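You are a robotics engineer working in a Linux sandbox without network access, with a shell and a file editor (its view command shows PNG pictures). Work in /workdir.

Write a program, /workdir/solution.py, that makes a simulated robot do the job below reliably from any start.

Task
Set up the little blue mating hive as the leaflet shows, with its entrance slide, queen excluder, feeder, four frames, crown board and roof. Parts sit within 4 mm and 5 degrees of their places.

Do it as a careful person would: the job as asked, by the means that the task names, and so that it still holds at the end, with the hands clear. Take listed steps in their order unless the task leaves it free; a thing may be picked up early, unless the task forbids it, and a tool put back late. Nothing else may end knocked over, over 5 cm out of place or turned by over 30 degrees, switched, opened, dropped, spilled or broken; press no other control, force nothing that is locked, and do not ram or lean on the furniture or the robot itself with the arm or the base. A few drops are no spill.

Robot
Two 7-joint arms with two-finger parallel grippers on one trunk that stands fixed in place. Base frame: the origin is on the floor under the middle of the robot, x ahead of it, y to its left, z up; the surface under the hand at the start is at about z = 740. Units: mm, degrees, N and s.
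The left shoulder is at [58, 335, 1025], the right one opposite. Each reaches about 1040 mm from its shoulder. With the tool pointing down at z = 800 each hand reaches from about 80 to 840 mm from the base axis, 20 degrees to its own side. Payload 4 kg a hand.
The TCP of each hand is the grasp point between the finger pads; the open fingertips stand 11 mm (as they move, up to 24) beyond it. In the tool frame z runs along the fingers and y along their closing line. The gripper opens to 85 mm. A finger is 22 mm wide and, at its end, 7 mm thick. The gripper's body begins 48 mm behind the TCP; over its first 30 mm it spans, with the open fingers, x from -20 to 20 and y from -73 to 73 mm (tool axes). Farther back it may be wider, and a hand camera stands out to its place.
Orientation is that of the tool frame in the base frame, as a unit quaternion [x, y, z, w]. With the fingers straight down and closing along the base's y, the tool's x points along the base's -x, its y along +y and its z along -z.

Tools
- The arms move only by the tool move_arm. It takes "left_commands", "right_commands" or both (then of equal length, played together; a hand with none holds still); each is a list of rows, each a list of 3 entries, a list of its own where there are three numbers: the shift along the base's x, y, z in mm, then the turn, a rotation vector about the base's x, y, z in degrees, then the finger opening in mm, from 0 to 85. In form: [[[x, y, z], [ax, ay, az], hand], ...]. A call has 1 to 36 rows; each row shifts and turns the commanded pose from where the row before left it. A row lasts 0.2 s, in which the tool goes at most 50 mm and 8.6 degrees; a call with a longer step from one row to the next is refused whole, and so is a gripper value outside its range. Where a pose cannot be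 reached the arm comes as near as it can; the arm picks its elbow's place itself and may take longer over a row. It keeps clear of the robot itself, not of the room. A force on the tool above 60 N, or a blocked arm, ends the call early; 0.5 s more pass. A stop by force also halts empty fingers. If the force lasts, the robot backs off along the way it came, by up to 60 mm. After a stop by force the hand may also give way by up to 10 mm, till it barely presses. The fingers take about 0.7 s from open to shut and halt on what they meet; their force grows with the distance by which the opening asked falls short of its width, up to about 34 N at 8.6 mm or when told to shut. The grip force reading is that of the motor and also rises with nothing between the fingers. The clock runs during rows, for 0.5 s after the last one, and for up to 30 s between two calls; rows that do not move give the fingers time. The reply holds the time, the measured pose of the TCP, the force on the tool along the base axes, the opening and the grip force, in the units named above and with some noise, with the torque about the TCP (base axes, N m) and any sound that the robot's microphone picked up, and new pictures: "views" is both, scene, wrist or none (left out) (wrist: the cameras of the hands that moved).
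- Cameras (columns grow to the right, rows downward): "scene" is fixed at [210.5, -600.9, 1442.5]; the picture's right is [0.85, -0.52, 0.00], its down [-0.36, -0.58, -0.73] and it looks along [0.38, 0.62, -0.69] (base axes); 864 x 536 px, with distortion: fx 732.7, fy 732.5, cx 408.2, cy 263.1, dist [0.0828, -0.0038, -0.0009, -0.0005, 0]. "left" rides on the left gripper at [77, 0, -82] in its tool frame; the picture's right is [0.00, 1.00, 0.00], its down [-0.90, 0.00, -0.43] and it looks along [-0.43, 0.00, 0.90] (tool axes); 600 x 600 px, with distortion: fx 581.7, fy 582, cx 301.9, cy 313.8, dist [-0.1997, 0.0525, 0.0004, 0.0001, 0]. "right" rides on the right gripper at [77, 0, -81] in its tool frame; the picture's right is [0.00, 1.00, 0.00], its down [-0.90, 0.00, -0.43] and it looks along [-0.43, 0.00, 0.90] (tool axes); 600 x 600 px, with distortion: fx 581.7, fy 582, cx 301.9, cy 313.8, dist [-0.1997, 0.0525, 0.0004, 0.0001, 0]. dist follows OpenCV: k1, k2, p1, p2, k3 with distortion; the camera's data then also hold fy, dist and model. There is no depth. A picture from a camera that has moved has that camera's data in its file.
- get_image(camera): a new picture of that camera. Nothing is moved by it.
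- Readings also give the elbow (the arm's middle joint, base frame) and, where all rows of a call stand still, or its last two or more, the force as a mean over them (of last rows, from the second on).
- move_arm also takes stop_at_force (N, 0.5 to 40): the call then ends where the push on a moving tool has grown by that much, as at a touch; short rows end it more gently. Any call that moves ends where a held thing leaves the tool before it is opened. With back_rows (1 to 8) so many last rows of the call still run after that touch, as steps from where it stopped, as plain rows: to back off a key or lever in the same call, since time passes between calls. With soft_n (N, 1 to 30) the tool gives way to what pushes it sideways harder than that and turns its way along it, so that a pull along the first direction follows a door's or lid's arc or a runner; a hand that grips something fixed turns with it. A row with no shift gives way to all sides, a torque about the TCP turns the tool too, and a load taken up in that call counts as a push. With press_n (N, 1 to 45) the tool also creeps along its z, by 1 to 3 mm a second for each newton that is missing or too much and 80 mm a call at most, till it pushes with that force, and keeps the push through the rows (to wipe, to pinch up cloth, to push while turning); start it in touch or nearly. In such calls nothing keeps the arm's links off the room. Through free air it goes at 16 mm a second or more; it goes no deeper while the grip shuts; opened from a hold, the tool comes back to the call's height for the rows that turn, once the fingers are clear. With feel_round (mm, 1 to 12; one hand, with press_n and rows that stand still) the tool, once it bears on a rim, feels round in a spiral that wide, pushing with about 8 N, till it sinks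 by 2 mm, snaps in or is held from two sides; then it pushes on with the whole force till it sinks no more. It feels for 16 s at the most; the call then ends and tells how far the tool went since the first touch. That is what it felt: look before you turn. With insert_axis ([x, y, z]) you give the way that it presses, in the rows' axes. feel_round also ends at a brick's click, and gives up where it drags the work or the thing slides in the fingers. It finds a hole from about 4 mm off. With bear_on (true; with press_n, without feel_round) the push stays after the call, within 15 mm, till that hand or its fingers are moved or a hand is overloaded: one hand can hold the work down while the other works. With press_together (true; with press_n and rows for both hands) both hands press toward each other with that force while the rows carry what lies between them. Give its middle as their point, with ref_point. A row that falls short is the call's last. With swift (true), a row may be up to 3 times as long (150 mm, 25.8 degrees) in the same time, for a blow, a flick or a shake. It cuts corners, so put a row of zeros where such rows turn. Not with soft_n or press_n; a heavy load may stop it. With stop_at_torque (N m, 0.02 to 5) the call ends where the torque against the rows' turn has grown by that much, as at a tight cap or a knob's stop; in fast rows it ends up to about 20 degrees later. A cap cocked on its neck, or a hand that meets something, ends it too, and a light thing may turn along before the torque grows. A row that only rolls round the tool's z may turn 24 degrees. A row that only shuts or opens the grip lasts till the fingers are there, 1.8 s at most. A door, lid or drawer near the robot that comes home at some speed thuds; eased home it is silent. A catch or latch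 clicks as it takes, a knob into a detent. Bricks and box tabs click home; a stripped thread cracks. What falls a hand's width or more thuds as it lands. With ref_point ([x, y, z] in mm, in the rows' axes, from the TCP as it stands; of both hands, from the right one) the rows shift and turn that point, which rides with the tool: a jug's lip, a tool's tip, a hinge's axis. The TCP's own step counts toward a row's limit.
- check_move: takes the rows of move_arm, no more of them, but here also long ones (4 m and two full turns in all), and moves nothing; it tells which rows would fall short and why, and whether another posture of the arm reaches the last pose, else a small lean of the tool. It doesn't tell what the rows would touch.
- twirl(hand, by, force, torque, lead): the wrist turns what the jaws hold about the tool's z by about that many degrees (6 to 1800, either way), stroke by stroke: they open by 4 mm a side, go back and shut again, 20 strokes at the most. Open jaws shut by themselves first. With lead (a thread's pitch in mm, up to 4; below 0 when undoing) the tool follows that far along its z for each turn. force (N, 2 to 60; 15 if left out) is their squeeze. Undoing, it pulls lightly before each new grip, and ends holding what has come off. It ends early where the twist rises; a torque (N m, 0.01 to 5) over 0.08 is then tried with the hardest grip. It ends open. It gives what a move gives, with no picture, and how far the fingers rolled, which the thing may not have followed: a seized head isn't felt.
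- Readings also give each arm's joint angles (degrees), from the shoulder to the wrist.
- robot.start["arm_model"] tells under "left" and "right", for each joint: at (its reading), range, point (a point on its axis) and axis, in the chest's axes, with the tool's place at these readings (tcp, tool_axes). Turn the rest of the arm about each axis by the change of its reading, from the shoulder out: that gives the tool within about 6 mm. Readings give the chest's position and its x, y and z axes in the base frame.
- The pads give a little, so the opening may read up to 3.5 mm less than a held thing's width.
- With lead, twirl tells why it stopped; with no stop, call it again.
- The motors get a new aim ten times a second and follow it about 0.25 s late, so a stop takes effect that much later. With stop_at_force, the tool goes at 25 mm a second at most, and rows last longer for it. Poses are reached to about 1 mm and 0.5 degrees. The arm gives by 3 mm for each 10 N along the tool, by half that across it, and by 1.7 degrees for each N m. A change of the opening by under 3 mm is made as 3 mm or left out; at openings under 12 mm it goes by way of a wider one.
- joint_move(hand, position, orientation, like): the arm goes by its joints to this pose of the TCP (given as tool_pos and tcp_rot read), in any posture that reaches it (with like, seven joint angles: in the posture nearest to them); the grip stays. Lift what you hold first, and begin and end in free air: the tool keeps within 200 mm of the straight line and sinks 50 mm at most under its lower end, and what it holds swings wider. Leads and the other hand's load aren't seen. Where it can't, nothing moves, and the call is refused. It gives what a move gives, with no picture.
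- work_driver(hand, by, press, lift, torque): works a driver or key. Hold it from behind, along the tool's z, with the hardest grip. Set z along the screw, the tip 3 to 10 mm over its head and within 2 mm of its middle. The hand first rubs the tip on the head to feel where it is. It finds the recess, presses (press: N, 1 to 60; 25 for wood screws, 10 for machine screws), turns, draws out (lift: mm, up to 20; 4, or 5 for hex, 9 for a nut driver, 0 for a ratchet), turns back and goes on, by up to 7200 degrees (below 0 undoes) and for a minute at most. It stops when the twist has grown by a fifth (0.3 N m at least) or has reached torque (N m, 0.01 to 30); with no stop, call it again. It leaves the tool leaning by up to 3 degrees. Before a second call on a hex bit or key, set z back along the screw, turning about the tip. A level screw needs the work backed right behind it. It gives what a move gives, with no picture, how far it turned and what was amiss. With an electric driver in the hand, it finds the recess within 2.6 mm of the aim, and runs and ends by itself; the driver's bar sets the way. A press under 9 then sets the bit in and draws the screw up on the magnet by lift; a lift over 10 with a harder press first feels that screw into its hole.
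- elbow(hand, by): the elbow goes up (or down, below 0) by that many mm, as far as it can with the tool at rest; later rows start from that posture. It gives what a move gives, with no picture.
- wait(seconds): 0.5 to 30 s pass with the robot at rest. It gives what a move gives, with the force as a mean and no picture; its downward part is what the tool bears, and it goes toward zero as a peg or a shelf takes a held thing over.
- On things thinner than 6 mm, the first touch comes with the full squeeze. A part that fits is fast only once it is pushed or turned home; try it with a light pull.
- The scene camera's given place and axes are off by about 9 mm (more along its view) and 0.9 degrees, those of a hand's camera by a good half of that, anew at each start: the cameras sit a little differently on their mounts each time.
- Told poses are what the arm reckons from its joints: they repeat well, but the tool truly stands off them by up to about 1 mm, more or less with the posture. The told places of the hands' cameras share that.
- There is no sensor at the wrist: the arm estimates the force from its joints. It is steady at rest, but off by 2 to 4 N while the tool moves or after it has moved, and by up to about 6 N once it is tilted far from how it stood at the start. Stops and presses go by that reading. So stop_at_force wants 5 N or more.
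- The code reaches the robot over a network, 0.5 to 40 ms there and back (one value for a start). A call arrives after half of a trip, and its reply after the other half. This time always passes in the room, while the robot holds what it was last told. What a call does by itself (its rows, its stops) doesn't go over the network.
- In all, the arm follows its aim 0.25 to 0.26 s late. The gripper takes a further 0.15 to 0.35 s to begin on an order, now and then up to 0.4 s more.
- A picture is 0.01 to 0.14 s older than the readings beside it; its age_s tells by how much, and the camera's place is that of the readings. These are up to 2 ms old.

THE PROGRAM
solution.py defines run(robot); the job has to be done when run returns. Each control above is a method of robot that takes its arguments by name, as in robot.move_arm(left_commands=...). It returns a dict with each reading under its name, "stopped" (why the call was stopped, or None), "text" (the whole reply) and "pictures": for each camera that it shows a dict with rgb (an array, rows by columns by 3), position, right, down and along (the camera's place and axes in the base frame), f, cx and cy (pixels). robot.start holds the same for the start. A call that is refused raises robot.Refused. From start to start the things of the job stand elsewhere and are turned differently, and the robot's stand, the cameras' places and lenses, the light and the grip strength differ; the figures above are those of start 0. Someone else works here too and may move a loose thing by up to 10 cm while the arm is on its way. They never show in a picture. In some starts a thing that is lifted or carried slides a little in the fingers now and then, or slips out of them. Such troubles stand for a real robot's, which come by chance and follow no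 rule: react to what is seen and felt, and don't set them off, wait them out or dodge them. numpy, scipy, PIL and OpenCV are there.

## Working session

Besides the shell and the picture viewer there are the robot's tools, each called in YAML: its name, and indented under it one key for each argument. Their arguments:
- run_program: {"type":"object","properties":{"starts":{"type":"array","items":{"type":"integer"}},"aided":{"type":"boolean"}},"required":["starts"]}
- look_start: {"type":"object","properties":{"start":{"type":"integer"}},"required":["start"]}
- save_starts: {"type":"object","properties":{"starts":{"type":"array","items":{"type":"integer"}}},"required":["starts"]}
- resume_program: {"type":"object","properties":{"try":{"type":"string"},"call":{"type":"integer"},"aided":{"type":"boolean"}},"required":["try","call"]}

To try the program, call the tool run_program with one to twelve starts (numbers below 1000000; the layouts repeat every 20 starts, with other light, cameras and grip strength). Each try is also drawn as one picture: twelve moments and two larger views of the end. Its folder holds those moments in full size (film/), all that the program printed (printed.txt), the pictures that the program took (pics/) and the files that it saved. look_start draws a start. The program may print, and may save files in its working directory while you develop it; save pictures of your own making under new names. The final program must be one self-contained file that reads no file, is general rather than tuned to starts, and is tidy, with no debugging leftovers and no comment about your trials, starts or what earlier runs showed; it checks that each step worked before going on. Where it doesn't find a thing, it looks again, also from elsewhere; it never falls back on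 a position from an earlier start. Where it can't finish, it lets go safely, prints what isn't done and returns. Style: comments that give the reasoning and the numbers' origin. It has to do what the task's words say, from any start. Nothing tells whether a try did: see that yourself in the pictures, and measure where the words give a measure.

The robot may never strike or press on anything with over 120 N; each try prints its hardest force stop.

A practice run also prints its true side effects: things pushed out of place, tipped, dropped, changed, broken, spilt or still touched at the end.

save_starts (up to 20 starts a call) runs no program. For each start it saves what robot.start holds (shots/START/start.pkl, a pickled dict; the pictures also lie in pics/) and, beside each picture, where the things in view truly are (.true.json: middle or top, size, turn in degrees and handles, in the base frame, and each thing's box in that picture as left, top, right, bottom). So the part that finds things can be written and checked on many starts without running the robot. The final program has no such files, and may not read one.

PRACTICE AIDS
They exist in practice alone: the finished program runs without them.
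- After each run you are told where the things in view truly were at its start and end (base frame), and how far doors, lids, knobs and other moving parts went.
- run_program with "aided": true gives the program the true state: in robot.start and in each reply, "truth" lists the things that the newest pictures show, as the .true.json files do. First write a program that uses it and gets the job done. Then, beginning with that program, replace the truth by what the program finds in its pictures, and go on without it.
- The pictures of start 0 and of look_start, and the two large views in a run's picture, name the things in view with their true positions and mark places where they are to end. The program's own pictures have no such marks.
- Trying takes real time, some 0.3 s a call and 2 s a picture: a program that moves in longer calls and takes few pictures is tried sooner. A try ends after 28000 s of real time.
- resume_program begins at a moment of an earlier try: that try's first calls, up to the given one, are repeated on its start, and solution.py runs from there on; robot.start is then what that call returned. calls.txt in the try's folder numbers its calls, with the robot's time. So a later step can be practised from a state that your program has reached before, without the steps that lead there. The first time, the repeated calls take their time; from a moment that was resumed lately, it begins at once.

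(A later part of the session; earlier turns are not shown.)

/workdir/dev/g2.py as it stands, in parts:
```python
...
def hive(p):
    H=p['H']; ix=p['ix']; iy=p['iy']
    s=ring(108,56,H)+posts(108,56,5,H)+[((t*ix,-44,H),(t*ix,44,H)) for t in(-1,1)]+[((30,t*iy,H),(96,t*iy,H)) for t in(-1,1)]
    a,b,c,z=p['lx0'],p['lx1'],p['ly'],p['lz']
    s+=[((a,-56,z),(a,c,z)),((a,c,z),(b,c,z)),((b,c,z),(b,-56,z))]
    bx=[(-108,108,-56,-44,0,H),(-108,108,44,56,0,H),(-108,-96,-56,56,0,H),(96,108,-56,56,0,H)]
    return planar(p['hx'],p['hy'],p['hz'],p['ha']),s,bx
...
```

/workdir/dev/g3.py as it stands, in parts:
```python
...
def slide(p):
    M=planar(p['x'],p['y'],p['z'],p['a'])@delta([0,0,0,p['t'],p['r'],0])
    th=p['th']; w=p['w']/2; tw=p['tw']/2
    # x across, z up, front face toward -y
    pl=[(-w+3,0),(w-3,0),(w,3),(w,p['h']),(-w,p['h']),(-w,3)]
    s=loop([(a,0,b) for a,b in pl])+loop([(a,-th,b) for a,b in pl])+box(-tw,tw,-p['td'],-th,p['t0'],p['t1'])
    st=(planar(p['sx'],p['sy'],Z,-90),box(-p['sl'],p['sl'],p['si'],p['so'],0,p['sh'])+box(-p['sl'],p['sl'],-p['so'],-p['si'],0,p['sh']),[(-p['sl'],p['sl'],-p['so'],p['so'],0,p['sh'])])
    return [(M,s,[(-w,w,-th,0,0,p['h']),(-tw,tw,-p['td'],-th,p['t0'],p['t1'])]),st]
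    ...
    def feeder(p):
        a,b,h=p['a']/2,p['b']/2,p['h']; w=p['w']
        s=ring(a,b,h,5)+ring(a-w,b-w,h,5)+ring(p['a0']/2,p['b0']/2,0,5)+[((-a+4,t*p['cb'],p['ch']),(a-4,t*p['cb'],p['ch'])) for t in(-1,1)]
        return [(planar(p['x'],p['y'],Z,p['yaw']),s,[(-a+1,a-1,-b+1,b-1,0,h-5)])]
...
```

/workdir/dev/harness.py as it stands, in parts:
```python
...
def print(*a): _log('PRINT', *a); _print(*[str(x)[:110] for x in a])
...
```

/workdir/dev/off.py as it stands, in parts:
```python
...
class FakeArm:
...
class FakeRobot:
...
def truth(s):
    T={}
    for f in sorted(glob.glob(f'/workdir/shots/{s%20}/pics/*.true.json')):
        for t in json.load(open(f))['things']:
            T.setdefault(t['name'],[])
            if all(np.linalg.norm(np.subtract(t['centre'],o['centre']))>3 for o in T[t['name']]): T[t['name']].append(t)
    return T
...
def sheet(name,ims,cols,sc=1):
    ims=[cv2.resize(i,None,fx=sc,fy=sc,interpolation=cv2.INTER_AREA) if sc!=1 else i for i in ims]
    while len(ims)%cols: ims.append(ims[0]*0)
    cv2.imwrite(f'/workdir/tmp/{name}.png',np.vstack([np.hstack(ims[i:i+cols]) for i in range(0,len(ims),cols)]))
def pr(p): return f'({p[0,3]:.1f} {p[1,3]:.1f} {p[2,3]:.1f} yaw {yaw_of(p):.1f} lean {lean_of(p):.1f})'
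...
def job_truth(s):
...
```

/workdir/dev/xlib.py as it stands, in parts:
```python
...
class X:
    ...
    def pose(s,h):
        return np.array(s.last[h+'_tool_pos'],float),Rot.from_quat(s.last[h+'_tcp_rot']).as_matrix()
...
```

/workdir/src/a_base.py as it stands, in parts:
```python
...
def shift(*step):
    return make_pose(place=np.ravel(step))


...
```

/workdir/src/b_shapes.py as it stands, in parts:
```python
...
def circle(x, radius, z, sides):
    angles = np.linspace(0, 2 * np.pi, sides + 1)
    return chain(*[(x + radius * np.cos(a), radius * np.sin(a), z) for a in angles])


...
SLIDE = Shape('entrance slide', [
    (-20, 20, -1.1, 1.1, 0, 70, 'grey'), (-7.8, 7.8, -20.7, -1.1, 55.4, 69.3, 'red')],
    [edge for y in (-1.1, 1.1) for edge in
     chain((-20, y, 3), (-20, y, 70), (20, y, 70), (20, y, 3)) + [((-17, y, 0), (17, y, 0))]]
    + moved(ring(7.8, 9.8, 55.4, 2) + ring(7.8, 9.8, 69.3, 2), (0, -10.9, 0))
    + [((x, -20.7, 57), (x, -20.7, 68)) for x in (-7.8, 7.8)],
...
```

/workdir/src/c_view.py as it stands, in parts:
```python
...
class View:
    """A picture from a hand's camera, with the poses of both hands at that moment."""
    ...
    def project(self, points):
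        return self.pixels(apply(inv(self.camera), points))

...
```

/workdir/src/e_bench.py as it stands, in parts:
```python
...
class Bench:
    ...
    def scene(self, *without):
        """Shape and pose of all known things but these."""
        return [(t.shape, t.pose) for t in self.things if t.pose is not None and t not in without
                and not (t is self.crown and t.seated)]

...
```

```bash
cd /workdir; sed -n 290,520p src/f_job.py; cat dev/harness.py; cat dev/off.py dev/ev.py dev/ed.py dev/build.sh
```

```text
        tool = tool_pose(top + fingertip(0) * Z, -Z, np.cross(arm.pose[:3, 1], -Z))
        arm.grip(frame.grip.width + 5)
        arm.move(backed(arm.pose, 15), lifted(tool, 15), step=8)
        arm.grip(0)
        arm.feel_to(lifted(tool, -3))
        frame.pose = seat

    def set_in(self, arm, part):
        """Line a held part up, lower it until it bears on its seat, and let go."""
        for _ in range(4):
            seat = self.seat_for(arm, part, inv(part.in_hand), part.grip.width)
            if seat is None:
                raise Trouble(f'the {arm.side} arm cannot reach the seat of the {part.name}')
            for stage in range(len(part.lead)):
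                tool = part.lining_up(self.hive.pose, seat)[stage] @ inv(part.in_hand)
                if stage == 0:
                    self.go(arm, tool)
                    self.watch(arm, part, seat)
                else:
                    arm.feel_to(tool, step=5)
                seat = self.line_up(arm, part, stage)
                if seat is None:
                    break
            else:
                height, hand = part.lead[-1][2], inv(part.in_hand)
                arm.settle(lifted(seat, height) @ hand)
                above = self.release_height(part, seat @ hand, part.grip.width)
                stopped = arm.feel_to(lifted(seat, above or -2) @ hand)
                self.check_hold(arm)
                if part.pose[2, 3] - seat[2, 3] < above + 2.5:
                    if part.shape is FRAME:
                        self.press_frame(arm, seat)
                    self.let_go(arm, arm.jaw if part.shape is FRAME else part.grip.width + 16)
                    return
                print(f'The {part.name} did not go home: {stopped}')
                arm.move(lifted(seat, height) @ hand, step=8)
        raise Trouble(f'the {part.name} would not go in')

    def check_seat(self, part, views=()):
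        """Note whether a part is seen in its seat, well within the 4 mm and 5 degrees allowed."""
        if not (views and self.see_hive(views) and self.follow(part, views, (3, 3, 5, 3, 3, 3))):
            self.find(part)
        part.seated = any(distance < 3.2 and angle < 4 for distance, angle in (
            gap(part.pose @ shift(part.shape.middle), seat @ shift(part.shape.middle))
            for seat in part.seats(self.hive.pose)))
        if part is self.crown:
            self.hive.shape = COVERED_HIVE if part.seated else HIVE

    def loosen(self, part):
        """Bring a part into the open, by any grip or else by a push. False if neither is possible."""
        for arm, grip in self.grips_on(part, part.pose, self.arms):
            if self.can_pick(arm, part, grip, 1.5):
                self.take(arm, part, grip)
                self.set_aside(arm)
                break
        else:
            push = self.choose_push(part) if lean_of(part.pose) > 20 else None
            if not push:
                return False
            self.push(part, *push)
        self.find(part)
        return True

    def fetch(self, part):
        """Pick a part up and return the arm; None if it only had to be brought into the open."""
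        choice = self.choose_grip(part, 4, 1.5)
        if not choice and self.loosen(part):
            return None
        # As a last resort the fingers may graze something: they give, and a touch stops them.
        choice = choice or self.choose_grip(part, -2)
        if not choice:
            raise Trouble(f'no grip was found for the {part.name}')
        self.take(choice[0], part, choice[1])
        return choice[0]

    def fit(self, part):
        """One go at setting a part in, from the table or from the hand that still holds it."""
        arm = None if part.seated else self.holder(part) or self.fetch(part)
        if arm:
            if self.seat_for(arm, part, inv(part.in_hand), part.grip.width) is None:
                arm = self.hand_over(arm, part)
            self.set_in(arm, part)
            self.check_seat(part, [arm.view(), arm.other.view()])
        return part.seated

    # ------------------------------------------------------------ turning the hive

    def work_place(self):
        """Between the boards, near the table's front, with the entrance toward the robot."""
        right, left = self.fittings_board.pose, self.parts_board.pose
        # The landing board ends 22 mm ahead of the boards' front edge, which is still on the table.
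        x = max(470, min(right[0, 3], left[0, 3]) - 145 + 56)
        y = (right[1, 3] + left[1, 3]) / 2
        others = self.scene(self.hive)
        places = [flat(x + back, y + aside, TABLE, -90) for back in (0, 30, 60, 90) for aside in range(-40, 41, 10)]
        return max(places, key=lambda place: min(clearance(HIVE, place, others[:2]), 12) * 3
                   + min(clearance(ROOF, lifted(place, 60), others[2:]), 30)
                   - (place[0, 3] - x) / 8 - abs(place[1, 3] - y / 2) / 20)

    def carrying(self, goal):
        """An arm, a grip and the hive's poses on a way to the goal, as low as the things allow."""
        start, others = self.hive.pose, self.scene(self.hive)
        angle = wrap(yaw_of(goal) - yaw_of(start))
        middle = (self.fittings_board.pose[:3, 3] + self.parts_board.pose[:3, 3]) / 2
        pivots = [goal[:2, 3], start[:2, 3], middle[:2], middle[:2] - (60, 0)]
        choices = [choice for choice in self.grips_on(self.hive, start, self.arms)
                   if self.can_pick(choice[0], self.hive, choice[1], 4)]
        for height, pivot, swing in itertools.product(
                (20, 50, 118), pivots, (angle, angle - 360 * np.sign(angle))):
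            corners = [(*start[:2, 3], 0), (*pivot, 0), (*pivot, swing), (*goal[:2, 3], swing)]
            way = [flat(x, y, TABLE + height, yaw_of(start) + turned)
                   for a, b in zip(corners, corners[1:]) if a != b for x, y, turned in
                   np.linspace(a, b, 2 + int(max(norm(np.subtract(a, b)[:2]) / 20, abs(a[2] - b[2]) / 6)))]
            # It may start close to something, but must not come closer than that.
            least = min(8, clearance(HIVE, way[0], others) - 1)
            if all(clearance(HIVE, pose, others) > least for pose in way):
                for arm, grip in choices:
                    joints, spare = zip(*[arm.posture(pose @ grip.tool) for pose in way])
                    if min(spare) > 3 and np.abs(np.diff(joints, axis=0)).max() < 30:
                        return arm, grip, way
        raise Trouble('no way was found to turn the hive round')

    def turn_hive(self):
        """Stand the hive where both hands reach it well, with its entrance in view."""
        goal = self.work_place()
        distance, angle = gap(self.hive.pose, goal)
        if distance < 30 and angle < 15 and lean_of(self.hive.pose) < 1:
            return True
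        arm, grip, way = self.carrying(goal)
        self.pick(arm, self.hive, grip)
        stopped = arm.move(*[pose @ grip.tool for pose in way], step=12, swing=6)
        self.check_hold(arm)
        if stopped:
            raise Trouble(f'carrying the hive failed: {stopped}')
        self.put_down(arm)
        self.hive.pose = flat(*self.hive.pose[:2, 3], TABLE, yaw_of(self.hive.pose))
        if not self.confirm(self.hive):
            self.find(self.hive)
        return False

    # ------------------------------------------------------------ the whole job

    def put_down(self, arm):
        """Lower a load until it bears on something, and let go."""
        thing = arm.load
        low = apply(thing.pose, thing.shape.corners)[:, 2].min()
        arm.feel_to(lifted(arm.pose, TABLE - 1 - low))
        self.let_go(arm, thing.grip.opening)

    def set_aside(self, arm):
        """Put a part down on the freest spot of either board, turned as suits the arm."""
        part, ranked = arm.load, []
        centre = apply(part.pose, part.shape.middle)
        low = apply(part.pose, part.shape.corners)[:, 2].min()
        for board, x, y in itertools.product(
                (self.fittings_board, self.parts_board), range(-100, 101, 25), range(-100, 101, 25)):
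            place = apply(board.pose, (x, y, 8 + 12 + centre[2] - low))
            cost = self.crowding(part, place) + norm(place[:2] - centre[:2]) / 30
            ranked += [(cost + abs(yaw) / 30, flat(*place, yaw) @ shift(-centre) @ part.pose)
                       for yaw in range(-90, 91, 30)]
        for _, pose in sorted(ranked, key=lambda r: r[0]):
            tool = pose @ inv(part.in_hand)
            if (arm.spare(tool, arm.over(tool, self.top())) > 15 and self.room(tool, part.grip.opening, part) > 10
                    and clearance(part.shape, pose, self.scene(part)) > 10):
                self.go(arm, tool)
                break
        self.put_down(arm)

    def holder(self, thing):
        """The arm that still holds a thing, or None."""
        for arm in self.arms:
            if arm.load and not arm.holds(arm.load.grip.width):
                arm.load = None
        return next((arm for arm in self.arms if arm.load is thing), None)

    def recover(self, thing, keep):
        """After trouble: keep a part in the hand if told to, else see where the thing lies."""
        arm = self.holder(thing)
        if thing is self.hive:
            if arm:
                self.put_down(arm)
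            self.find(thing)
        elif arm and keep:
            arm.move(arm.over(arm.pose, self.top()), step=8, stop_at_force=2 * TOUCH)
        else:
            if arm:
                self.set_aside(arm)
            self.check_seat(thing)

    def attempt(self, thing, step):
        """Repeat a step until it returns True. Every third trouble makes it start afresh."""
        troubles, troubled = 0, False
        for _ in range(10):
            try:
                if troubled:
                    self.recover(thing, keep=troubles % 3 > 0)
                troubled = False
                if step():
                    return
            except Trouble as trouble:
                print(f'Trying again: {trouble}')
                troubles, troubled = troubles + 1, True
        raise Trouble(f'the {thing.name} could not be put in its place')

    def withdraw(self):
        """Put down what is still held, and take both hands out of the way."""
        for arm in self.arms:
            try:
                if arm.load and self.holder(arm.load):
                    self.put_down(arm) if arm.load is self.hive else self.set_aside(arm)
                self.rest(arm)
            except Trouble as trouble:
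                print(f'While withdrawing: {trouble}')
                if arm.load:
                    self.put_down(arm)


def run(robot):
    job = Job(robot)
    try:
        job.survey()
        job.attempt(job.hive, job.turn_hive)
        for part in job.parts:
            job.attempt(part, lambda: job.fit(part))
        print('The hive is set up.')
    except Trouble as trouble:
        print(f'Stopped: {trouble}. Not in place:', ', '.join(p.name for p in job.parts if not p.seated))
    job.withdraw()


# ================================================================ development harness
import pickle, time, os, sys, traceback
np.set_printoptions(precision=1, suppress=True, linewidth=200)
_views, _state = [], dict(calls=0, t=0.0, job=None, c0=time.process_time())
def _pr(p): return 'None' if p is None else f'({p[0,3]:.1f} {p[1,3]:.1f} {p[2,3]:.1f} y{yaw_of(p):.1f} l{lean_of(p):.1f})'
_print = print
def _log(*a): _print(f"[{_state['calls']} {_state['t']:.0f}s]", *a, file=open('log.txt', 'a'), flush=True)
def print(*a): _log('PRINT', *a); _print(*[str(x)[:110] for x in a])
_view_init = View.__init__
def _logged_init(self, picture, arm):
    _view_init(self, picture, arm)
    _state['calls'] += 1
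    self.number = len(_views); _views.append(1)
    pic = dict(picture); pic['rgb'] = cv2.imencode('.png', picture['rgb'])[1]
    job = _state['job']
    pickle.dump(dict(pic=pic, side=arm.side, pose=arm.pose, opening=arm.opening, mount=arm.mount_error,
                     other=(arm.other.pose, arm.other.opening), things=[t.pose for t in job.things], seated=[t.seated for t in job.things],
                     whites=list(arm.whites), where=[f.name for f in traceback.extract_stack()[-6:-1]]), open('v%03d.pkl' % self.number, 'wb'))
View.__init__ = _logged_init
_note = Arm.note
def _noted(self, reply):
    _note(self, reply)
    if reply is not self.robot.start:
        _state['calls'] += 1; _state['t'] = reply['time']
        open('moves.txt', 'a').write(f"{_state['calls']} t{reply['time']:.1f} {self.side} {self.pose[:3,3]} J{np.round(self.joints).astype(int).tolist()} dJ{np.abs(self.posture(self.pose)[0]-self.joints).max():.0f} F{self.force} open {self.opening} jaw {self.jaw} {[f.name for f in traceback.extract_stack()[-5:-2]]} {reply['stopped'] or ''} {reply.get('sound','')}\n")
        if reply['stopped']: _log('STOP', self.side, reply['stopped'][:150], self.force, [f.name for f in traceback.extract_stack()[-5:-2]])
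        for line in reply['text'].split('\n'):
            if 'sound' in line.lower() or 'heard' in line.lower(): _log('TEXT', line[:200])
Arm.note = _noted
_bench_init = Bench.__init__
def _binit(self, robot): _state['job'] = self; _bench_init(self, robot)
Bench.__init__ = _binit
def _wrap(cls, name, show):
    f = getattr(cls, name)
    def g(self, *a, **k):
        c = time.process_time(); r = f(self, *a, **k)
        _log(name, show(self, r, *a, **k), f'{time.process_time()-c:.1f}cpu'); return r
    setattr(cls, name, g)
_accept = Bench.accept
def _acc(self, thing, pose, shares, *a):
    before = thing.pose; r = _accept(self, thing, pose, shares, *a)
    d = '' if before is None else f'moved {(inv(before)@pose)[:3,3]} {rotation_vector(inv(before)@pose)}'
    if r or traceback.extract_stack()[-2].name != '<genexpr>' or shares[0] > 0.6: _log('   ', 'OK ' if r else 'no ', thing.name, _pr(pose), f'{shares[0]:.2f}/{shares[1]:.2f}', d, f'v{len(_views)-1}', traceback.extract_stack()[-3].name); return r
Bench.accept = _acc
def _g(thing, grip): return f'grip{[i for i,g in enumerate(GRIPS[thing.shape]) if g is grip]} w{grip.width} at {grip.tool[:3,3]} z{grip.tool[:3,2].round(2).tolist()}'
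_wrap(Job, 'choose_grip', lambda s, r, p, *m: r and f'{p.name} {r[0].side} {_g(p, r[1])} lean {tool_lean(p.pose@r[1].tool):.0f}')
_wrap(Job, 'choose_push', lambda s, r, p: r and f'{r[0].side} {r[1][:3,3]} -> {r[2][:3,3]}')
_wrap(Job, 'carrying', lambda s, r, g: f'{r[0].side} {_g(s.hive, r[1])} to {_pr(g)} at {r[2][0][2,3]} n{len(r[2])}')
_wrap(Job, 'meeting', lambda s, r, a, p, t: r and f'{_pr(r[0])} {_g(p, r[1])}')
_wrap(Job, 'shut_on', lambda s, r, a, t, g: f'{t.name} opening {a.opening} F{a.force}')
_wrap(Job, 'check_seat', lambda s, r, p, *a: f'{p.name} SEATED={p.seated} {[(np.round((inv(x)@p.pose)[:3,3],1), rotation_vector(inv(x)@p.pose)) for x in p.seats(s.hive.pose) if gap(x,p.pose)[1]<90]}')
_wrap(Bench, 'calibrated', lambda s, r, a: f'{a.side} {a.mount_error[:3,3]} {rotation_vector(a.mount_error)}')
_lg = Job.let_go
def _letgo(self, arm, opening):
    p = arm.load
    if p is not None and p.seat is not None: _log('let_go', p.name, 'over seat', f'{p.pose[2,3]-TABLE-p.seat[2,3]:.1f}', 'F', arm.force)
    _lg(self, arm, opening)
Job.let_go = _letgo
_mv = Arm.move
def _move(self, *poses, **k):
    r = _mv(self, *poses, **k)
    open('moves.txt', 'a').write(f"      err {self.pose[:3,3]-poses[-1][:3,3]} {gap(self.pose, poses[-1])[1]:.1f}deg\n") if gap(self.pose, poses[-1])[0] > 0.7 else 0
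    if r == FELL_SHORT: _log('SHORT', self.side, self.pose[:3,3]-poses[-1][:3,3], self.joints, self.posture(poses[-1]), [f.name for f in traceback.extract_stack()[-5:-1]])
    return r
Arm.move = _move
_wrap(Arm, 'swing_to', lambda s, r, p: f'{s.side} {r}')
_recover = Job.recover
def _rec(self, thing, *a, **k):
    _state['troubles'] = _state.get('troubles', 0) + 1
    if _state['troubles'] > MAX_TROUBLES: raise SystemExit('dev stop')
    return _recover(self, thing, *a, **k)
Job.recover = _rec
_find = Bench.find
def _fnd(self, thing, *a, **k):
    _log('find', thing.name); _state['find_views'] = len(_views)
    try: return _find(self, thing, *a, **k)
    finally: _state['find_views'] = None
Bench.find = _fnd
_look = Bench.look
def _lk(self, *a):
    if _state.get('find_views') is not None and len(_views) - _state['find_views'] >= MAX_FIND_VIEWS: raise SystemExit('dev stop in find')
    return _look(self, *a)
Bench.look = _lk
MAX_TROUBLES, MAX_FIND_VIEWS = 4, 12
_run = run
def run(robot):
    try: _run(robot)
    except SystemExit as e: print('DEV', e)
"""offline helpers: load logged views"""
import pickle, glob, json, time, sys, os
import numpy as np, cv2
_src=''.join(open(f).read() for f in sorted(glob.glob('/workdir/src/[a-z]_*.py')))
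exec(compile(_src,'solution_src','exec'),globals())
np.set_printoptions(precision=1, suppress=True, linewidth=200)
class FakeArm:
    def __init__(s,side): s.side=side; s.mount_error=np.eye(4); s.whites=[]; s.pose=np.eye(4); s.opening=85; s.other=s
    @property
    def shape(s): return hand_shape(round(s.opening))
class FakeRobot:
    def __init__(s,n=0): s.start=pickle.load(open(f'/workdir/shots/{n}/start.pkl','rb'))
def job_at(run,n):
    d=pickle.load(open(f'/workdir/runs/{run}/v{n:03d}.pkl','rb')); j=Job(FakeRobot())
    for t,p,s in zip(j.things,d['things'],d['seated']): t.pose=p; t.seated=s
    a=j.left if d['side']=='left' else j.right
    a.pose=a.aim=d['pose']; a.opening=d['opening']; a.other.pose,a.other.opening=d['other']; a.other.aim=a.other.pose
    if j.crown.seated: j.hive.shape=COVERED_HIVE
    return j
def load(run,idx=None,arms=None,mount=False):
    arms=arms or {'left':FakeArm('left'),'right':FakeArm('right')}
    fs=sorted(glob.glob(f'/workdir/runs/{run}/v[0-9]*.pkl')); out=[]
    for i,f in enumerate(fs):
        if idx is not None and i not in idx: out.append(None); continue
        d=pickle.load(open(f,'rb')); a=arms[d['side']]; a.pose=d['pose']; a.opening=d['opening']
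        a.other=FakeArm('x'); a.other.pose,a.other.opening=d.get('other',(np.eye(4),85))
        if mount: a.mount_error=d['mount']; a.whites=list(d['whites'])[:-1]
        p=dict(d['pic']); p['rgb']=cv2.imdecode(p['rgb'],1)
        v=View(p,a); v.raw=p['rgb']; v.where=d['where']; v.things=d.get('things'); v.number=i; out.append(v)
    return out,arms
def truth(s):
    T={}
    for f in sorted(glob.glob(f'/workdir/shots/{s%20}/pics/*.true.json')):
        for t in json.load(open(f))['things']:
            T.setdefault(t['name'],[])
            if all(np.linalg.norm(np.subtract(t['centre'],o['centre']))>3 for o in T[t['name']]): T[t['name']].append(t)
    return T
def draw(v,things,k=1,col=(255,0,255)):
    im=cv2.resize(v.raw[...,::-1],None,fx=k,fy=k,interpolation=cv2.INTER_CUBIC).copy()
    for shape,pose in things:
        P=np.vstack([shape.edge_points+d*shape.edge_ways for d in (-1,0,1)])
        ok=~hidden(apply(inv(pose),v.camera[:3,3]),P,shape.boxes)
        for u in (v.project(apply(pose,P[ok]))+0.5)*k-0.5:
            if 0<=u[0]<im.shape[1]-1 and 0<=u[1]<im.shape[0]-1: im[int(u[1]+.5),int(u[0]+.5)]=col
    return im
def sheet(name,ims,cols,sc=1):
    ims=[cv2.resize(i,None,fx=sc,fy=sc,interpolation=cv2.INTER_AREA) if sc!=1 else i for i in ims]
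    while len(ims)%cols: ims.append(ims[0]*0)
    cv2.imwrite(f'/workdir/tmp/{name}.png',np.vstack([np.hstack(ims[i:i+cols]) for i in range(0,len(ims),cols)]))
def pr(p): return f'({p[0,3]:.1f} {p[1,3]:.1f} {p[2,3]:.1f} yaw {yaw_of(p):.1f} lean {lean_of(p):.1f})'
def paint_image(v):
    im=np.zeros(v.raw.shape,np.uint8)
    for n,c in dict(grey=(90,90,90),red=(0,0,255),wood=(40,110,190),yellow=(0,255,255),green=(0,200,0),blue=(255,80,0)).items(): im[v.paints[n]]=c
    return im
def job_truth(s):
    T=truth(s); j=Job(FakeRobot(s%20))
    def P(t,mid): return shift(t['centre'])@turn(Z,t['yaw'])@turn(X,t['tilt'])@shift(-np.array(mid))
    def F(t,z): return flat(*t['centre'][:2],z,t['yaw'])
    g=lambda n:T[n][0] if n in T else None
    j.hive.pose=F(g('mating hive'),740)@shift(0,11,0)
    j.fittings_board.pose=F(g('mating hive fittings board'),740)
    pb=g('mating hive parts board'); j.parts_board.pose=F(pb,740) if pb else j.fittings_board.pose@shift(-600,0,0)
    for t,r in zip([*j.frames,j.excluder],RACKS): t.pose=j.fittings_board.pose@r
    j.feeder.pose=F(g('fondant feeder'),748)
    if g('crown board'): j.crown.pose=F(g('crown board'),748)
    if g('hive roof'): j.roof.pose=F(g('hive roof'),748)
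    j.slide.pose=P(g('entrance slide'),(0,-9.75,35))
    if s in (2,7,17):
        fs=sorted(glob.glob(f'/workdir/runs/009_start{s}/v[0-9]*.pkl'))
        j.slide.pose=pickle.load(open('/workdir/tmp/slides.pkl','rb'))[s]
    return j
"""ev.py RUNPREFIX : slips and troubles"""
import sys,glob,re,numpy as np
for d in sorted(glob.glob(f'/workdir/runs/{sys.argv[1]}_*'),key=lambda s:int(s.split('start')[-1])):
    L=open(d+'/log.txt').read().split('\n'); M={l.split()[0]:l for l in open(d+'/moves.txt') if l[0]!=' '}
    print('==',d.split('/')[-1]); last=None
    for l in L:
        m=re.match(r'\[(\d+) (\d+)s\]',l)
        if not m: continue
        if ' shut_on ' in l and 'opening' in l: last=m; fresh=True; name=l.split('shut_on ')[1].split(' opening')[0]
        if 'left the tool' in l and 'STOP' in l or 'slipped' in l:
            a,b=M.get(last.group(1),''),M.get(m.group(1),'')
            pa,pb=[np.array(re.search(r'\[(.*?)\]',x).group(1).split(),float) if x else np.zeros(3) for x in (a,b)]
            print('  SLIP',l[:12],name,'dt',int(m.group(2))-int(last.group(2)),'moved',np.round(pb-pa),b.split("jaw")[-1][:50].strip())
        elif 'PRINT' in l and 'left the tool' not in l: print('  ',l[:110])
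        elif '<genexpr>' in l and 'OK' in l and 'moved' in l:
            v=[np.array(x.split(),float) for x in re.findall(r'\[([-\d. ]+)\]',l.split('moved')[1])]
            if np.linalg.norm(v[0])>3 or np.linalg.norm(v[1])>3: print('  slid',l[:12],l.split('OK')[1].split('(')[0],v[0],v[1])
def sub(f, a, b, n=1):
    f={'A':'a_base','B':'b_shapes','C':'c_view','D':'d_arm','E':'e_bench','J':'f_job'}.get(f,f)
    f=f'/workdir/src/{f}.py' if '/' not in f else f
    s=open(f).read(); assert s.count(a)>=1, (f,a); open(f,'w').write(s.replace(a,b,n))
def cut(f, a, b, new):
    """replace from the start of a up to (not including) b"""
    f={'A':'a_base','B':'b_shapes','C':'c_view','D':'d_arm','E':'e_bench','J':'f_job'}.get(f,f)
    f=f'/workdir/src/{f}.py' if '/' not in f else f
    s=open(f).read(); i=s.index(a); k=s.index(b,i+1) if b else len(s); open(f,'w').write(s[:i]+new+s[k:])
#!/bin/bash
# build.sh [dev main file]: with a file, appends the logging harness and that file
cd /workdir
cat src/[a-z]_*.py > solution.py
if [ -n "$1" ]; then cat dev/harness.py >> solution.py; [ "$1" != "-" ] && cat "$1" >> solution.py; cat dev/harness_end.py >> solution.py; fi
python3 -m py_compile solution.py && wc -l solution.py
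```

```bash
cd /workdir; ls runs | sed 's/_start.*//' | uniq -c | tr '\n' ' '; echo; python3 dev/ev.py 016; python3 dev/ev.py 015; python3 dev/ev.py 014; cat dev/harness_end.py; du -sh runs; df -h /workdir | tail -1
```

```text
      1 002       1 003       1 004       1 005       1 006       1 007       1 008       9 009       1 010       1 011       1 012       1 013       2 014       4 015      12 016 
== 016_start0
   [162 396s] PRINT Trying again: the queen excluder is not where it was
   [409 751s] PRINT The hive is set up.
== 016_start1
   [49 141s] PRINT DEV dev stop in find
== 016_start2
  slid [91 231s]      entrance slide  [ 0.3 -5.  -6.3] [-4.3 -0.4 -1.9]
  SLIP [93 236s] ST entrance slide dt 34 moved [-222.  138.    7.] 0 ['line_up', 'settle', '_move'] stopped in row 1
   [406 1075s] PRINT Stopped: the entrance slide could not be put in its place. Not in place: entrance slide, que
== 016_start4
  slid [77 201s]      entrance slide  [0.1 2.5 1. ] [ 3.3 -0.4 -0.3]
  slid [93 232s]      entrance slide  [-0.9 -1.8 -2.6] [-2.6 -0.2 -0.5]
  slid [225 429s]     frame  [ 1.2 -0.1 -5.6] [-0.4  0.2 -0.4]
   [323 550s] PRINT Trying again: the grip on the crown board failed: stopped in row 4 (left hand): the force on 
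   [395 662s] PRINT The hive is set up.
== 016_start5
   [389 960s] PRINT Stopped: the entrance slide could not be put in its place. Not in place: entrance slide, quee
== 016_start7
  slid [245 499s]     frame  [ 0.3 -3.5 -2.4] [-0.1 -0.   0.1]
   [389 686s] PRINT The hive is set up.
== 016_start9
   [390 664s] PRINT The hive is set up.
== 016_start10
   [363 610s] PRINT The hive is set up.
== 016_start11
   [496 930s] PRINT The hive is set up.
== 016_start12
   [144 321s] PRINT The queen excluder did not go home: stopped in row 5 (right hand): the force on the tool chan
  slid [148 325s]     queen excluder  [-0.7 -0.  -5.1] [-1.   0.2 -0.7]
  slid [238 452s]     frame  [-0.4 -0.8 -5.7] [-0.4 -0.1 -0.2]
  SLIP [270 492s] S frame dt 4 moved [-70. 124. 121.] 0 ['go', 'travel', '_move'] stopped in row 13 (ri
   [284 542s] PRINT Trying again: the frame is not where it was
   [331 627s] PRINT Trying again: the frame is not where it was
  slid [438 801s]     roof  [  0.1   0.3 -11.2] [-0.1  0.1 -0.1]
  SLIP [450 815s] S roof dt 20 moved [-141. -269.  148.] 0 ['set_in', 'feel_to', '_move'] stopped in row 2
  SLIP [450 815s] P roof dt 20 moved [-141. -269.  148.] 0 ['set_in', 'feel_to', '_move'] stopped in row 2
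   [471 907s] PRINT The hive is set up.
== 016_start13
  SLIP [141 305s] S queen excluder dt 29 moved [-117.  364.   35.] 0 ['set_in', 'feel_to', '_move'] stopped in row 2
  SLIP [141 305s] P queen excluder dt 29 moved [-117.  364.   35.] 0 ['set_in', 'feel_to', '_move'] stopped in row 2
  SLIP [142 306s] S queen excluder dt 30 moved [-127.  333.   86.] 0 ['rest', 'travel', '_move'] stopped in row 2 (r
  SLIP [237 510s] S frame dt 5 moved [-100.  190.  120.] 0 ['go', 'travel', '_move'] stopped in row 18 (ri
  slid [346 708s]     frame  [-0.9 -0.2 -3.9] [-0.4  0.2 -0.2]
  SLIP [354 720s] S frame dt 20 moved [-121.  327.   58.] 0 ['set_in', 'feel_to', '_move'] stopped in row 1
  SLIP [354 720s] P frame dt 20 moved [-121.  327.   58.] 0 ['set_in', 'feel_to', '_move'] stopped in row 1
  SLIP [388 853s] S crown board dt 1 moved [-0.  1. 30.] 0 ['fetch', 'take', '_move'] stopped in row 4 (le
   [413 898s] PRINT Trying again: the grip on the crown board failed: the fingers hold 0.0 mm
   [413 898s] PRINT DEV dev stop
== 016_start14
  slid [257 478s]     frame  [ 0.6  1.6 -4.8] [ 0.3  0.3 -0.5]
  SLIP [291 517s] S frame dt 2 moved [ 0.  0. 30.] 0 ['fetch', 'take', '_move'] stopped in row 4 (ri
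  slid [353 622s]     crown board  [ 1.4  2.8 -1. ] [ 0.1 -0.7  1.2]
   [362 635s] PRINT The crown board did not go home: stopped in row 5 (left hand): the force on the tool changed 
  slid [412 728s]     roof  [1.1 3.1 3.5] [-0.3 -0.5  0.3]
  slid [417 735s]     roof  [ 0.5  1.  -4.1] [-0.4  0.   0.7]
  slid [451 776s]     roof  [ 2.5  3.4 -0.6] [-0.5 -0.1  0.8]
   [461 789s] PRINT The hive is set up.
== 015_start3
   [189 385s] PRINT Trying again: the right arm cannot reach the seat of the frame
   [199 417s] PRINT Trying again: the left arm was stopped: it fell short
   [209 447s] PRINT Trying again: the left arm was stopped: it fell short
  slid [277 573s]     frame  [5.5 2.7 0.6] [-0.1 -3.   0.8]
  slid [343 682s]     frame  [ 5.3 -0.6 -0.7] [-0.2 -4.1  0.2]
   [353 698s] PRINT The frame did not go home: stopped in row 5 (left hand): the force on the tool changed by as 
  slid [357 702s]     frame  [-3.8 -4.9  0.2] [-2.6  2.3 -0.3]
  slid [424 807s]     frame  [ 4.7  4.8 -1.5] [ 0.1 -4.   0.9]
  slid [488 904s]     frame  [ 5.5  1.4 -0. ] [ 0.3 -3.5 -0.1]
   [514 940s] PRINT Trying again: the grip on the crown board failed: the fingers hold 0.0 mm
  slid [544 1004s]    crown board  [ 1.9  2.8 -1.4] [ 0.4 -0.  -0.5]
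   [550 1013s] PRINT The crown board did not go home: stopped in row 5 (left hand): the force on the tool changed
  slid [581 1052s]    roof  [ 1.8  2.4 -0.9] [-0.2 -0.2 -0. ]
   [590 1066s] PRINT The roof did not go home: stopped in row 5 (left hand): the force on the tool changed by as 
   [603 1081s] PRINT The roof did not go home: stopped in row 5 (left hand): the force on the tool changed by as 
   [615 1096s] PRINT The roof did not go home: stopped in row 5 (left hand): the force on the tool changed by as 
   [627 1111s] PRINT The roof did not go home: stopped in row 5 (left hand): the force on the tool changed by as 
   [628 1114s] PRINT Trying again: the roof would not go in
   [628 1114s] PRINT DEV dev stop
== 015_start5
   [9 26s] PRINT Stopped: the hive was not found. Not in place: entrance slide, queen excluder, feeder, frame, fr
== 015_start6
   [224 415s] PRINT The frame did not go home: None
  slid [258 468s]     frame  [ 5.   2.7 -2.1] [-0.1 -3.7  0.2]
  slid [346 598s]     frame  [ 6.8  3.5 -2.1] [ 0.2 -4.3 -0.2]
   [411 693s] PRINT The roof did not go home: stopped in row 5 (left hand): the force on the tool changed by as m
   [424 709s] PRINT The roof did not go home: stopped in row 5 (left hand): the force on the tool changed by as m
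   [436 724s] PRINT The roof did not go home: stopped in row 5 (left hand): the force on the tool changed by as m
   [449 740s] PRINT The roof did not go home: stopped in row 5 (left hand): the force on the tool changed by as m
   [450 742s] PRINT Trying again: the roof would not go in
   [457 766s] PRINT Trying again: the right arm was stopped: it fell short
   [464 787s] PRINT Trying again: the right arm was stopped: it fell short
  slid [502 867s]     roof  [3.  0.5 1. ] [0.1 0.6 0.2]
   [511 880s] PRINT The roof did not go home: stopped in row 5 (left hand): the force on the tool changed by as m
   [524 895s] PRINT The roof did not go home: stopped in row 5 (left hand): the force on the tool changed by as m
   [537 910s] PRINT The roof did not go home: stopped in row 5 (left hand): the force on the tool changed by as m
   [550 924s] PRINT The roof did not go home: stopped in row 5 (left hand): the force on the tool changed by as m
   [551 926s] PRINT Trying again: the roof would not go in
   [558 948s] PRINT Trying again: the right arm was stopped: it fell short
   [558 948s] PRINT DEV dev stop
== 015_start8
  slid [215 430s]     frame  [-5.8  0.  -2.2] [0.2 3.6 0. ]
  slid [280 530s]     frame  [ 5.9  5.9 -0.2] [ 0.2 -3.8  0.3]
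  slid [338 631s]     frame  [6.  3.5 0.1] [ 0.7 -4.1  0.2]
  slid [404 737s]     frame  [ 5.   3.7 -1.4] [ 0.1 -3.4  0.4]
   [455 799s] PRINT Trying again: the roof is not where it was
  slid [484 858s]     roof  [ 2.7 -0.9  1. ] [-0.2  0.3  0.4]
   [498 875s] PRINT The roof did not go home: stopped in row 5 (left hand): the force on the tool changed by as m
   [511 889s] PRINT The roof did not go home: stopped in row 5 (left hand): the force on the tool changed by as m
   [524 904s] PRINT The roof did not go home: stopped in row 5 (left hand): the force on the tool changed by as m
   [537 920s] PRINT The roof did not go home: stopped in row 5 (left hand): the force on the tool changed by as m
   [538 922s] PRINT Trying again: the roof would not go in
   [544 941s] PRINT Trying again: the right arm was stopped: it fell short
   [589 1026s] PRINT The roof did not go home: stopped in row 5 (left hand): the force on the tool changed by as 
   [601 1042s] PRINT The roof did not go home: stopped in row 5 (left hand): the force on the tool changed by as 
   [614 1058s] PRINT The roof did not go home: stopped in row 5 (left hand): the force on the tool changed by as 
   [627 1073s] PRINT The roof did not go home: stopped in row 5 (left hand): the force on the tool changed by as 
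   [628 1075s] PRINT Trying again: the roof would not go in
   [635 1098s] PRINT Trying again: the right arm was stopped: it fell short
   [635 1098s] PRINT DEV dev stop
== 014_start3
   [343 986s] PRINT Trying again: the left arm was stopped: it fell short
   [348 1007s] PRINT Trying again: the left arm was stopped: it fell short
   [352 1021s] PRINT Trying again: the left arm was stopped: it fell short
   [393 1103s] PRINT Trying again: the left arm was stopped: it fell short
   [407 1160s] PRINT Trying again: the left arm was stopped: it fell short
   [422 1214s] PRINT Trying again: the left arm was stopped: it fell short
   [458 1287s] PRINT Trying again: the left arm was stopped: it fell short
   [472 1343s] PRINT Trying again: the left arm was stopped: it fell short
   [487 1398s] PRINT Trying again: the left arm was stopped: it fell short
   [487 1398s] PRINT Stopped: the frame could not be put in its place. Not in place: frame, frame, frame, frame, 
== 014_start4
  SLIP [74 192s] ST entrance slide dt 3 moved [  1.  13. 119.] 0 ['go', 'travel', '_move'] stopped in row 5 (rig
  SLIP [134 370s] S entrance slide dt 22 moved [ -2.   6. 118.] 0 ['go', 'travel', '_move'] stopped in row 5 (lef
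  slid [286 634s]     frame  [ 0.9 -0.5 -4.8] [-0.  -0.1 -0.4]
   [351 728s] PRINT Trying again: the grip on the frame failed: stopped in row 4 (right hand): the force on the t
   [373 772s] PRINT Trying again: the grip on the frame failed: it fell short
   [395 814s] PRINT Trying again: the grip on the frame failed: stopped in row 4 (right hand): the force on the t
   [417 859s] PRINT Trying again: the grip on the frame failed: stopped in row 4 (right hand): the force on the t
   [439 902s] PRINT Trying again: the grip on the frame failed: stopped in row 4 (right hand): the force on the t
   [461 947s] PRINT Trying again: the grip on the frame failed: stopped in row 4 (right hand): the force on the t
   [483 992s] PRINT Trying again: the grip on the frame failed: stopped in row 4 (right hand): the force on the t
   [505 1036s] PRINT Trying again: the grip on the frame failed: stopped in row 4 (right hand): the force on the 
   [527 1080s] PRINT Trying again: the grip on the frame failed: stopped in row 4 (right hand): the force on the 
   [549 1123s] PRINT Trying again: the grip on the frame failed: it fell short
   [549 1123s] PRINT Stopped: the frame could not be put in its place. Not in place: frame, frame, crown board, r

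2.2G	runs
/dev/vda        252G  3.8G   78G   5% /
```

```bash
cd /workdir; ls runs/016_start2 | head -8; ls runs/016_start2/film; cd dev; python3 - <<'E'
from off import *
ims=[cv2.imread(glob.glob(f'/workdir/shots/{s}/pics/*scene.png')[0]) for s in (1,2,5,13)]
sheet('a',ims,2,0.9)
for s in range(20):
    j=job_truth(s); print(s,pr(j.fittings_board.pose),pr(j.parts_board.pose),'hive',pr(j.hive.pose),'slide',(inv(j.fittings_board.pose)@j.slide.pose@shift(SLIDE.middle))[:3,3],'feeder',(inv(j.fittings_board.pose)@j.feeder.pose)[:2,3])
print(truth(0).keys())
E
```

```text
calls.txt
film
film.png
log.txt
moves.txt
pics
printed.txt
solution.py
00_0s.png
01_36s.png
02_75s.png
03_115s.png
04_155s.png
05_200s.png
06_309s.png
07_398s.png
08_515s.png
09_661s.png
10_883s.png
11_1084s.png
0 (556.0 -217.0 740.0 yaw -88.0 lean 0.0) (534.0 390.0 740.0 yaw -93.0 lean 0.0) hive (603.1 80.5 740.0 yaw 98.0 lean 0.0) slide [ 73.9 -34.6  12. ] feeder [-126.   -83.7]
1 (556.0 -182.0 740.0 yaw -88.0 lean 0.0) (541.0 441.0 740.0 yaw -95.0 lean 0.0) hive (570.1 146.5 740.0 yaw 98.0 lean 0.0) slide [ 102.6 -128.7    7. ] feeder [-86.2 -62. ]
2 (488.0 -315.0 740.0 yaw -91.0 lean 0.0) (481.0 245.0 740.0 yaw -88.0 lean 0.0) hive (607.0 -30.0 740.0 yaw -95.0 lean 0.0) slide [ 19.4 -87.1  20.8] feeder [-59.8 -71.1]
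3 (489.0 -269.0 740.0 yaw -94.0 lean 0.0) (496.0 340.0 740.0 yaw -83.0 lean 0.0) hive (522.6 15.5 740.0 yaw 162.0 lean 0.0) slide [ -2.  -43.2  12. ] feeder [-90.3 -99.5]
4 (542.0 -299.0 740.0 yaw -88.0 lean 0.0) (545.0 275.0 740.0 yaw -90.0 lean 0.0) hive (615.5 -27.9 740.0 yaw 172.0 lean 0.0) slide [132.2 -52.7  12. ] feeder [-73.7 -47.5]
5 (445.0 -315.0 740.0 yaw -90.0 lean 0.0) (444.0 282.0 740.0 yaw -92.0 lean 0.0) hive (462.2 9.1 740.0 yaw -34.0 lean 0.0) slide [ 11. -25.  12.] feeder [-129.  -45.]
6 (495.0 -315.0 740.0 yaw -90.0 lean 0.0) (483.0 262.0 740.0 yaw -84.0 lean 0.0) hive (578.0 -38.0 740.0 yaw -90.0 lean 0.0) slide [ 26. -28.  12.] feeder [-106.  -41.]
7 (538.0 -264.0 740.0 yaw -86.0 lean 0.0) (548.0 331.0 740.0 yaw -100.0 lean 0.0) hive (521.0 20.5 740.0 yaw -133.0 lean 0.0) slide [  40.5 -100.7   22.2] feeder [-47.8 -37.8]
8 (581.0 -192.0 740.0 yaw -95.0 lean 0.0) (583.0 377.0 740.0 yaw -87.0 lean 0.0) hive (669.2 96.5 740.0 yaw -17.0 lean 0.0) slide [120.8 -83.8  12. ] feeder [-54.9 -49. ]
9 (547.0 -372.0 740.0 yaw -89.0 lean 0.0) (537.0 233.0 740.0 yaw -96.0 lean 0.0) hive (555.9 -116.3 740.0 yaw -159.0 lean 0.0) slide [ 22.4 -34.4  12. ] feeder [-60.8 -47.9]
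10 (654.0 -318.0 740.0 yaw -88.0 lean 0.0) (647.0 257.0 740.0 yaw -84.0 lean 0.0) hive (602.9 -40.1 740.0 yaw -96.0 lean 0.0) slide [143.8 -35.    9. ] feeder [-65.1 -86.8]
11 (495.0 -265.0 740.0 yaw -90.0 lean 0.0) (488.0 325.0 740.0 yaw -87.0 lean 0.0) hive (465.6 14.1 740.0 yaw -136.0 lean 0.0) slide [-10. -13.  12.] feeder [-74. -73.]
12 (537.0 -200.0 740.0 yaw -94.0 lean 0.0) (540.0 378.0 740.0 yaw -91.0 lean 0.0) hive (643.4 97.0 740.0 yaw 74.0 lean 0.0) slide [109.2 -99.6  12. ] feeder [-123.   -61.7]
13 (530.0 -218.0 740.0 yaw -94.0 lean 0.0) (548.0 370.0 740.0 yaw -88.0 lean 0.0) hive (544.7 37.1 740.0 yaw -171.0 lean 0.0) slide [ 84.2 -28.2  12. ] feeder [-89.7 -36.3]
14 (587.0 -312.0 740.0 yaw -92.0 lean 0.0) (595.0 288.0 740.0 yaw -97.0 lean 0.0) hive (659.6 31.0 740.0 yaw -3.0 lean 0.0) slide [ 12.4 -39.6  12. ] feeder [-111.3  -78.9]
15 (448.0 -223.0 740.0 yaw -89.0 lean 0.0) (437.5 376.9 740.0 yaw -89.0 lean 0.0) hive (541.7 87.5 740.0 yaw -103.0 lean 0.0) slide [-10.6 -93.8  12. ] feeder [-115.7  -97. ]
16 (445.0 -265.0 740.0 yaw -90.0 lean 0.0) (445.0 325.0 740.0 yaw -90.0 lean 0.0) hive (415.2 44.6 740.0 yaw 53.0 lean 0.0) slide [119. -30.  10.] feeder [-54. -59.]
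17 (413.0 -219.0 740.0 yaw -89.0 lean 0.0) (449.0 389.0 740.0 yaw -89.0 lean 0.0) hive (450.0 85.0 740.0 yaw -95.0 lean 0.0) slide [ 54.7 -63.4  28.7] feeder [-119.   -58.9]
18 (495.0 -302.0 740.0 yaw -95.0 lean 0.0) (503.0 274.0 740.0 yaw -95.0 lean 0.0) hive (463.8 -28.4 740.0 yaw -15.0 lean 0.0) slide [144.3 -31.5   9. ] feeder [-91.7 -30.1]
19 (607.0 -219.0 740.0 yaw -89.0 lean 0.0) (587.0 396.0 740.0 yaw -89.0 lean 0.0) hive (597.7 95.4 740.0 yaw 151.0 lean 0.0) slide [ -1.6 -94.   12. ] feeder [-125.5  -83.8]
dict_keys(['mating hive', 'entrance slide', 'queen excluder', 'fondant feeder', 'foundation frame', 'crown board', 'hive roof', 'mating hive parts board', 'mating hive fittings board'])
```

View /workdir/tmp/a.png

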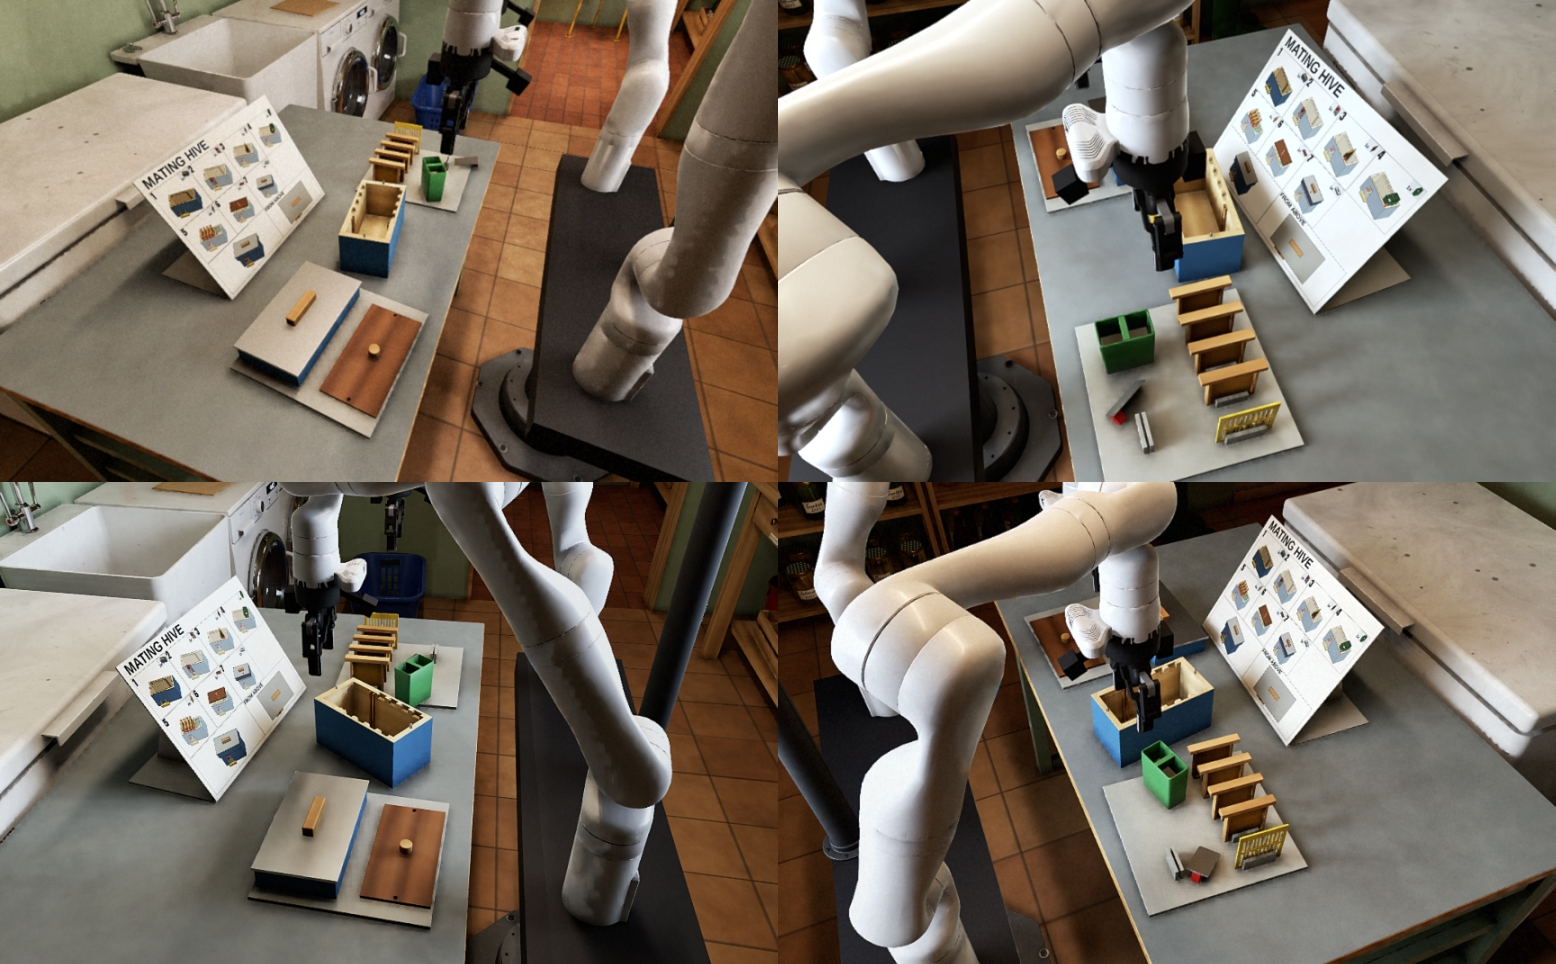

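```bash
cd /workdir/dev; python3 - <<'E'
from off import *
ims=[]
for s in range(20):
    j=job_truth(s); st=FakeRobot(s).start; p=st['pictures']['scene']; a=FakeArm('x')
    v=View(p,a); im=p['rgb'][...,::-1].copy()
    b=j.fittings_board.pose[:3,3]; l=j.parts_board.pose[:3,3]
    for y in (b[1]-300,l[1]+300):
        P=np.array([[b[0]+x,y,740] for x in range(-185,150,5)])
        for u in v.project(P): cv2.circle(im,(int(u[0]),int(u[1])),2,(255,0,255),-1)
    P=np.array([[b[0]-185,y,740] for y in range(int(b[1]-300),int(l[1]+300),10)])
    for u in v.project(P): cv2.circle(im,(int(u[0]),int(u[1])),2,(0,255,255),-1)
    ims.append(im)
sheet('a',ims,4,0.5)
E
```

```text
(no output)
```

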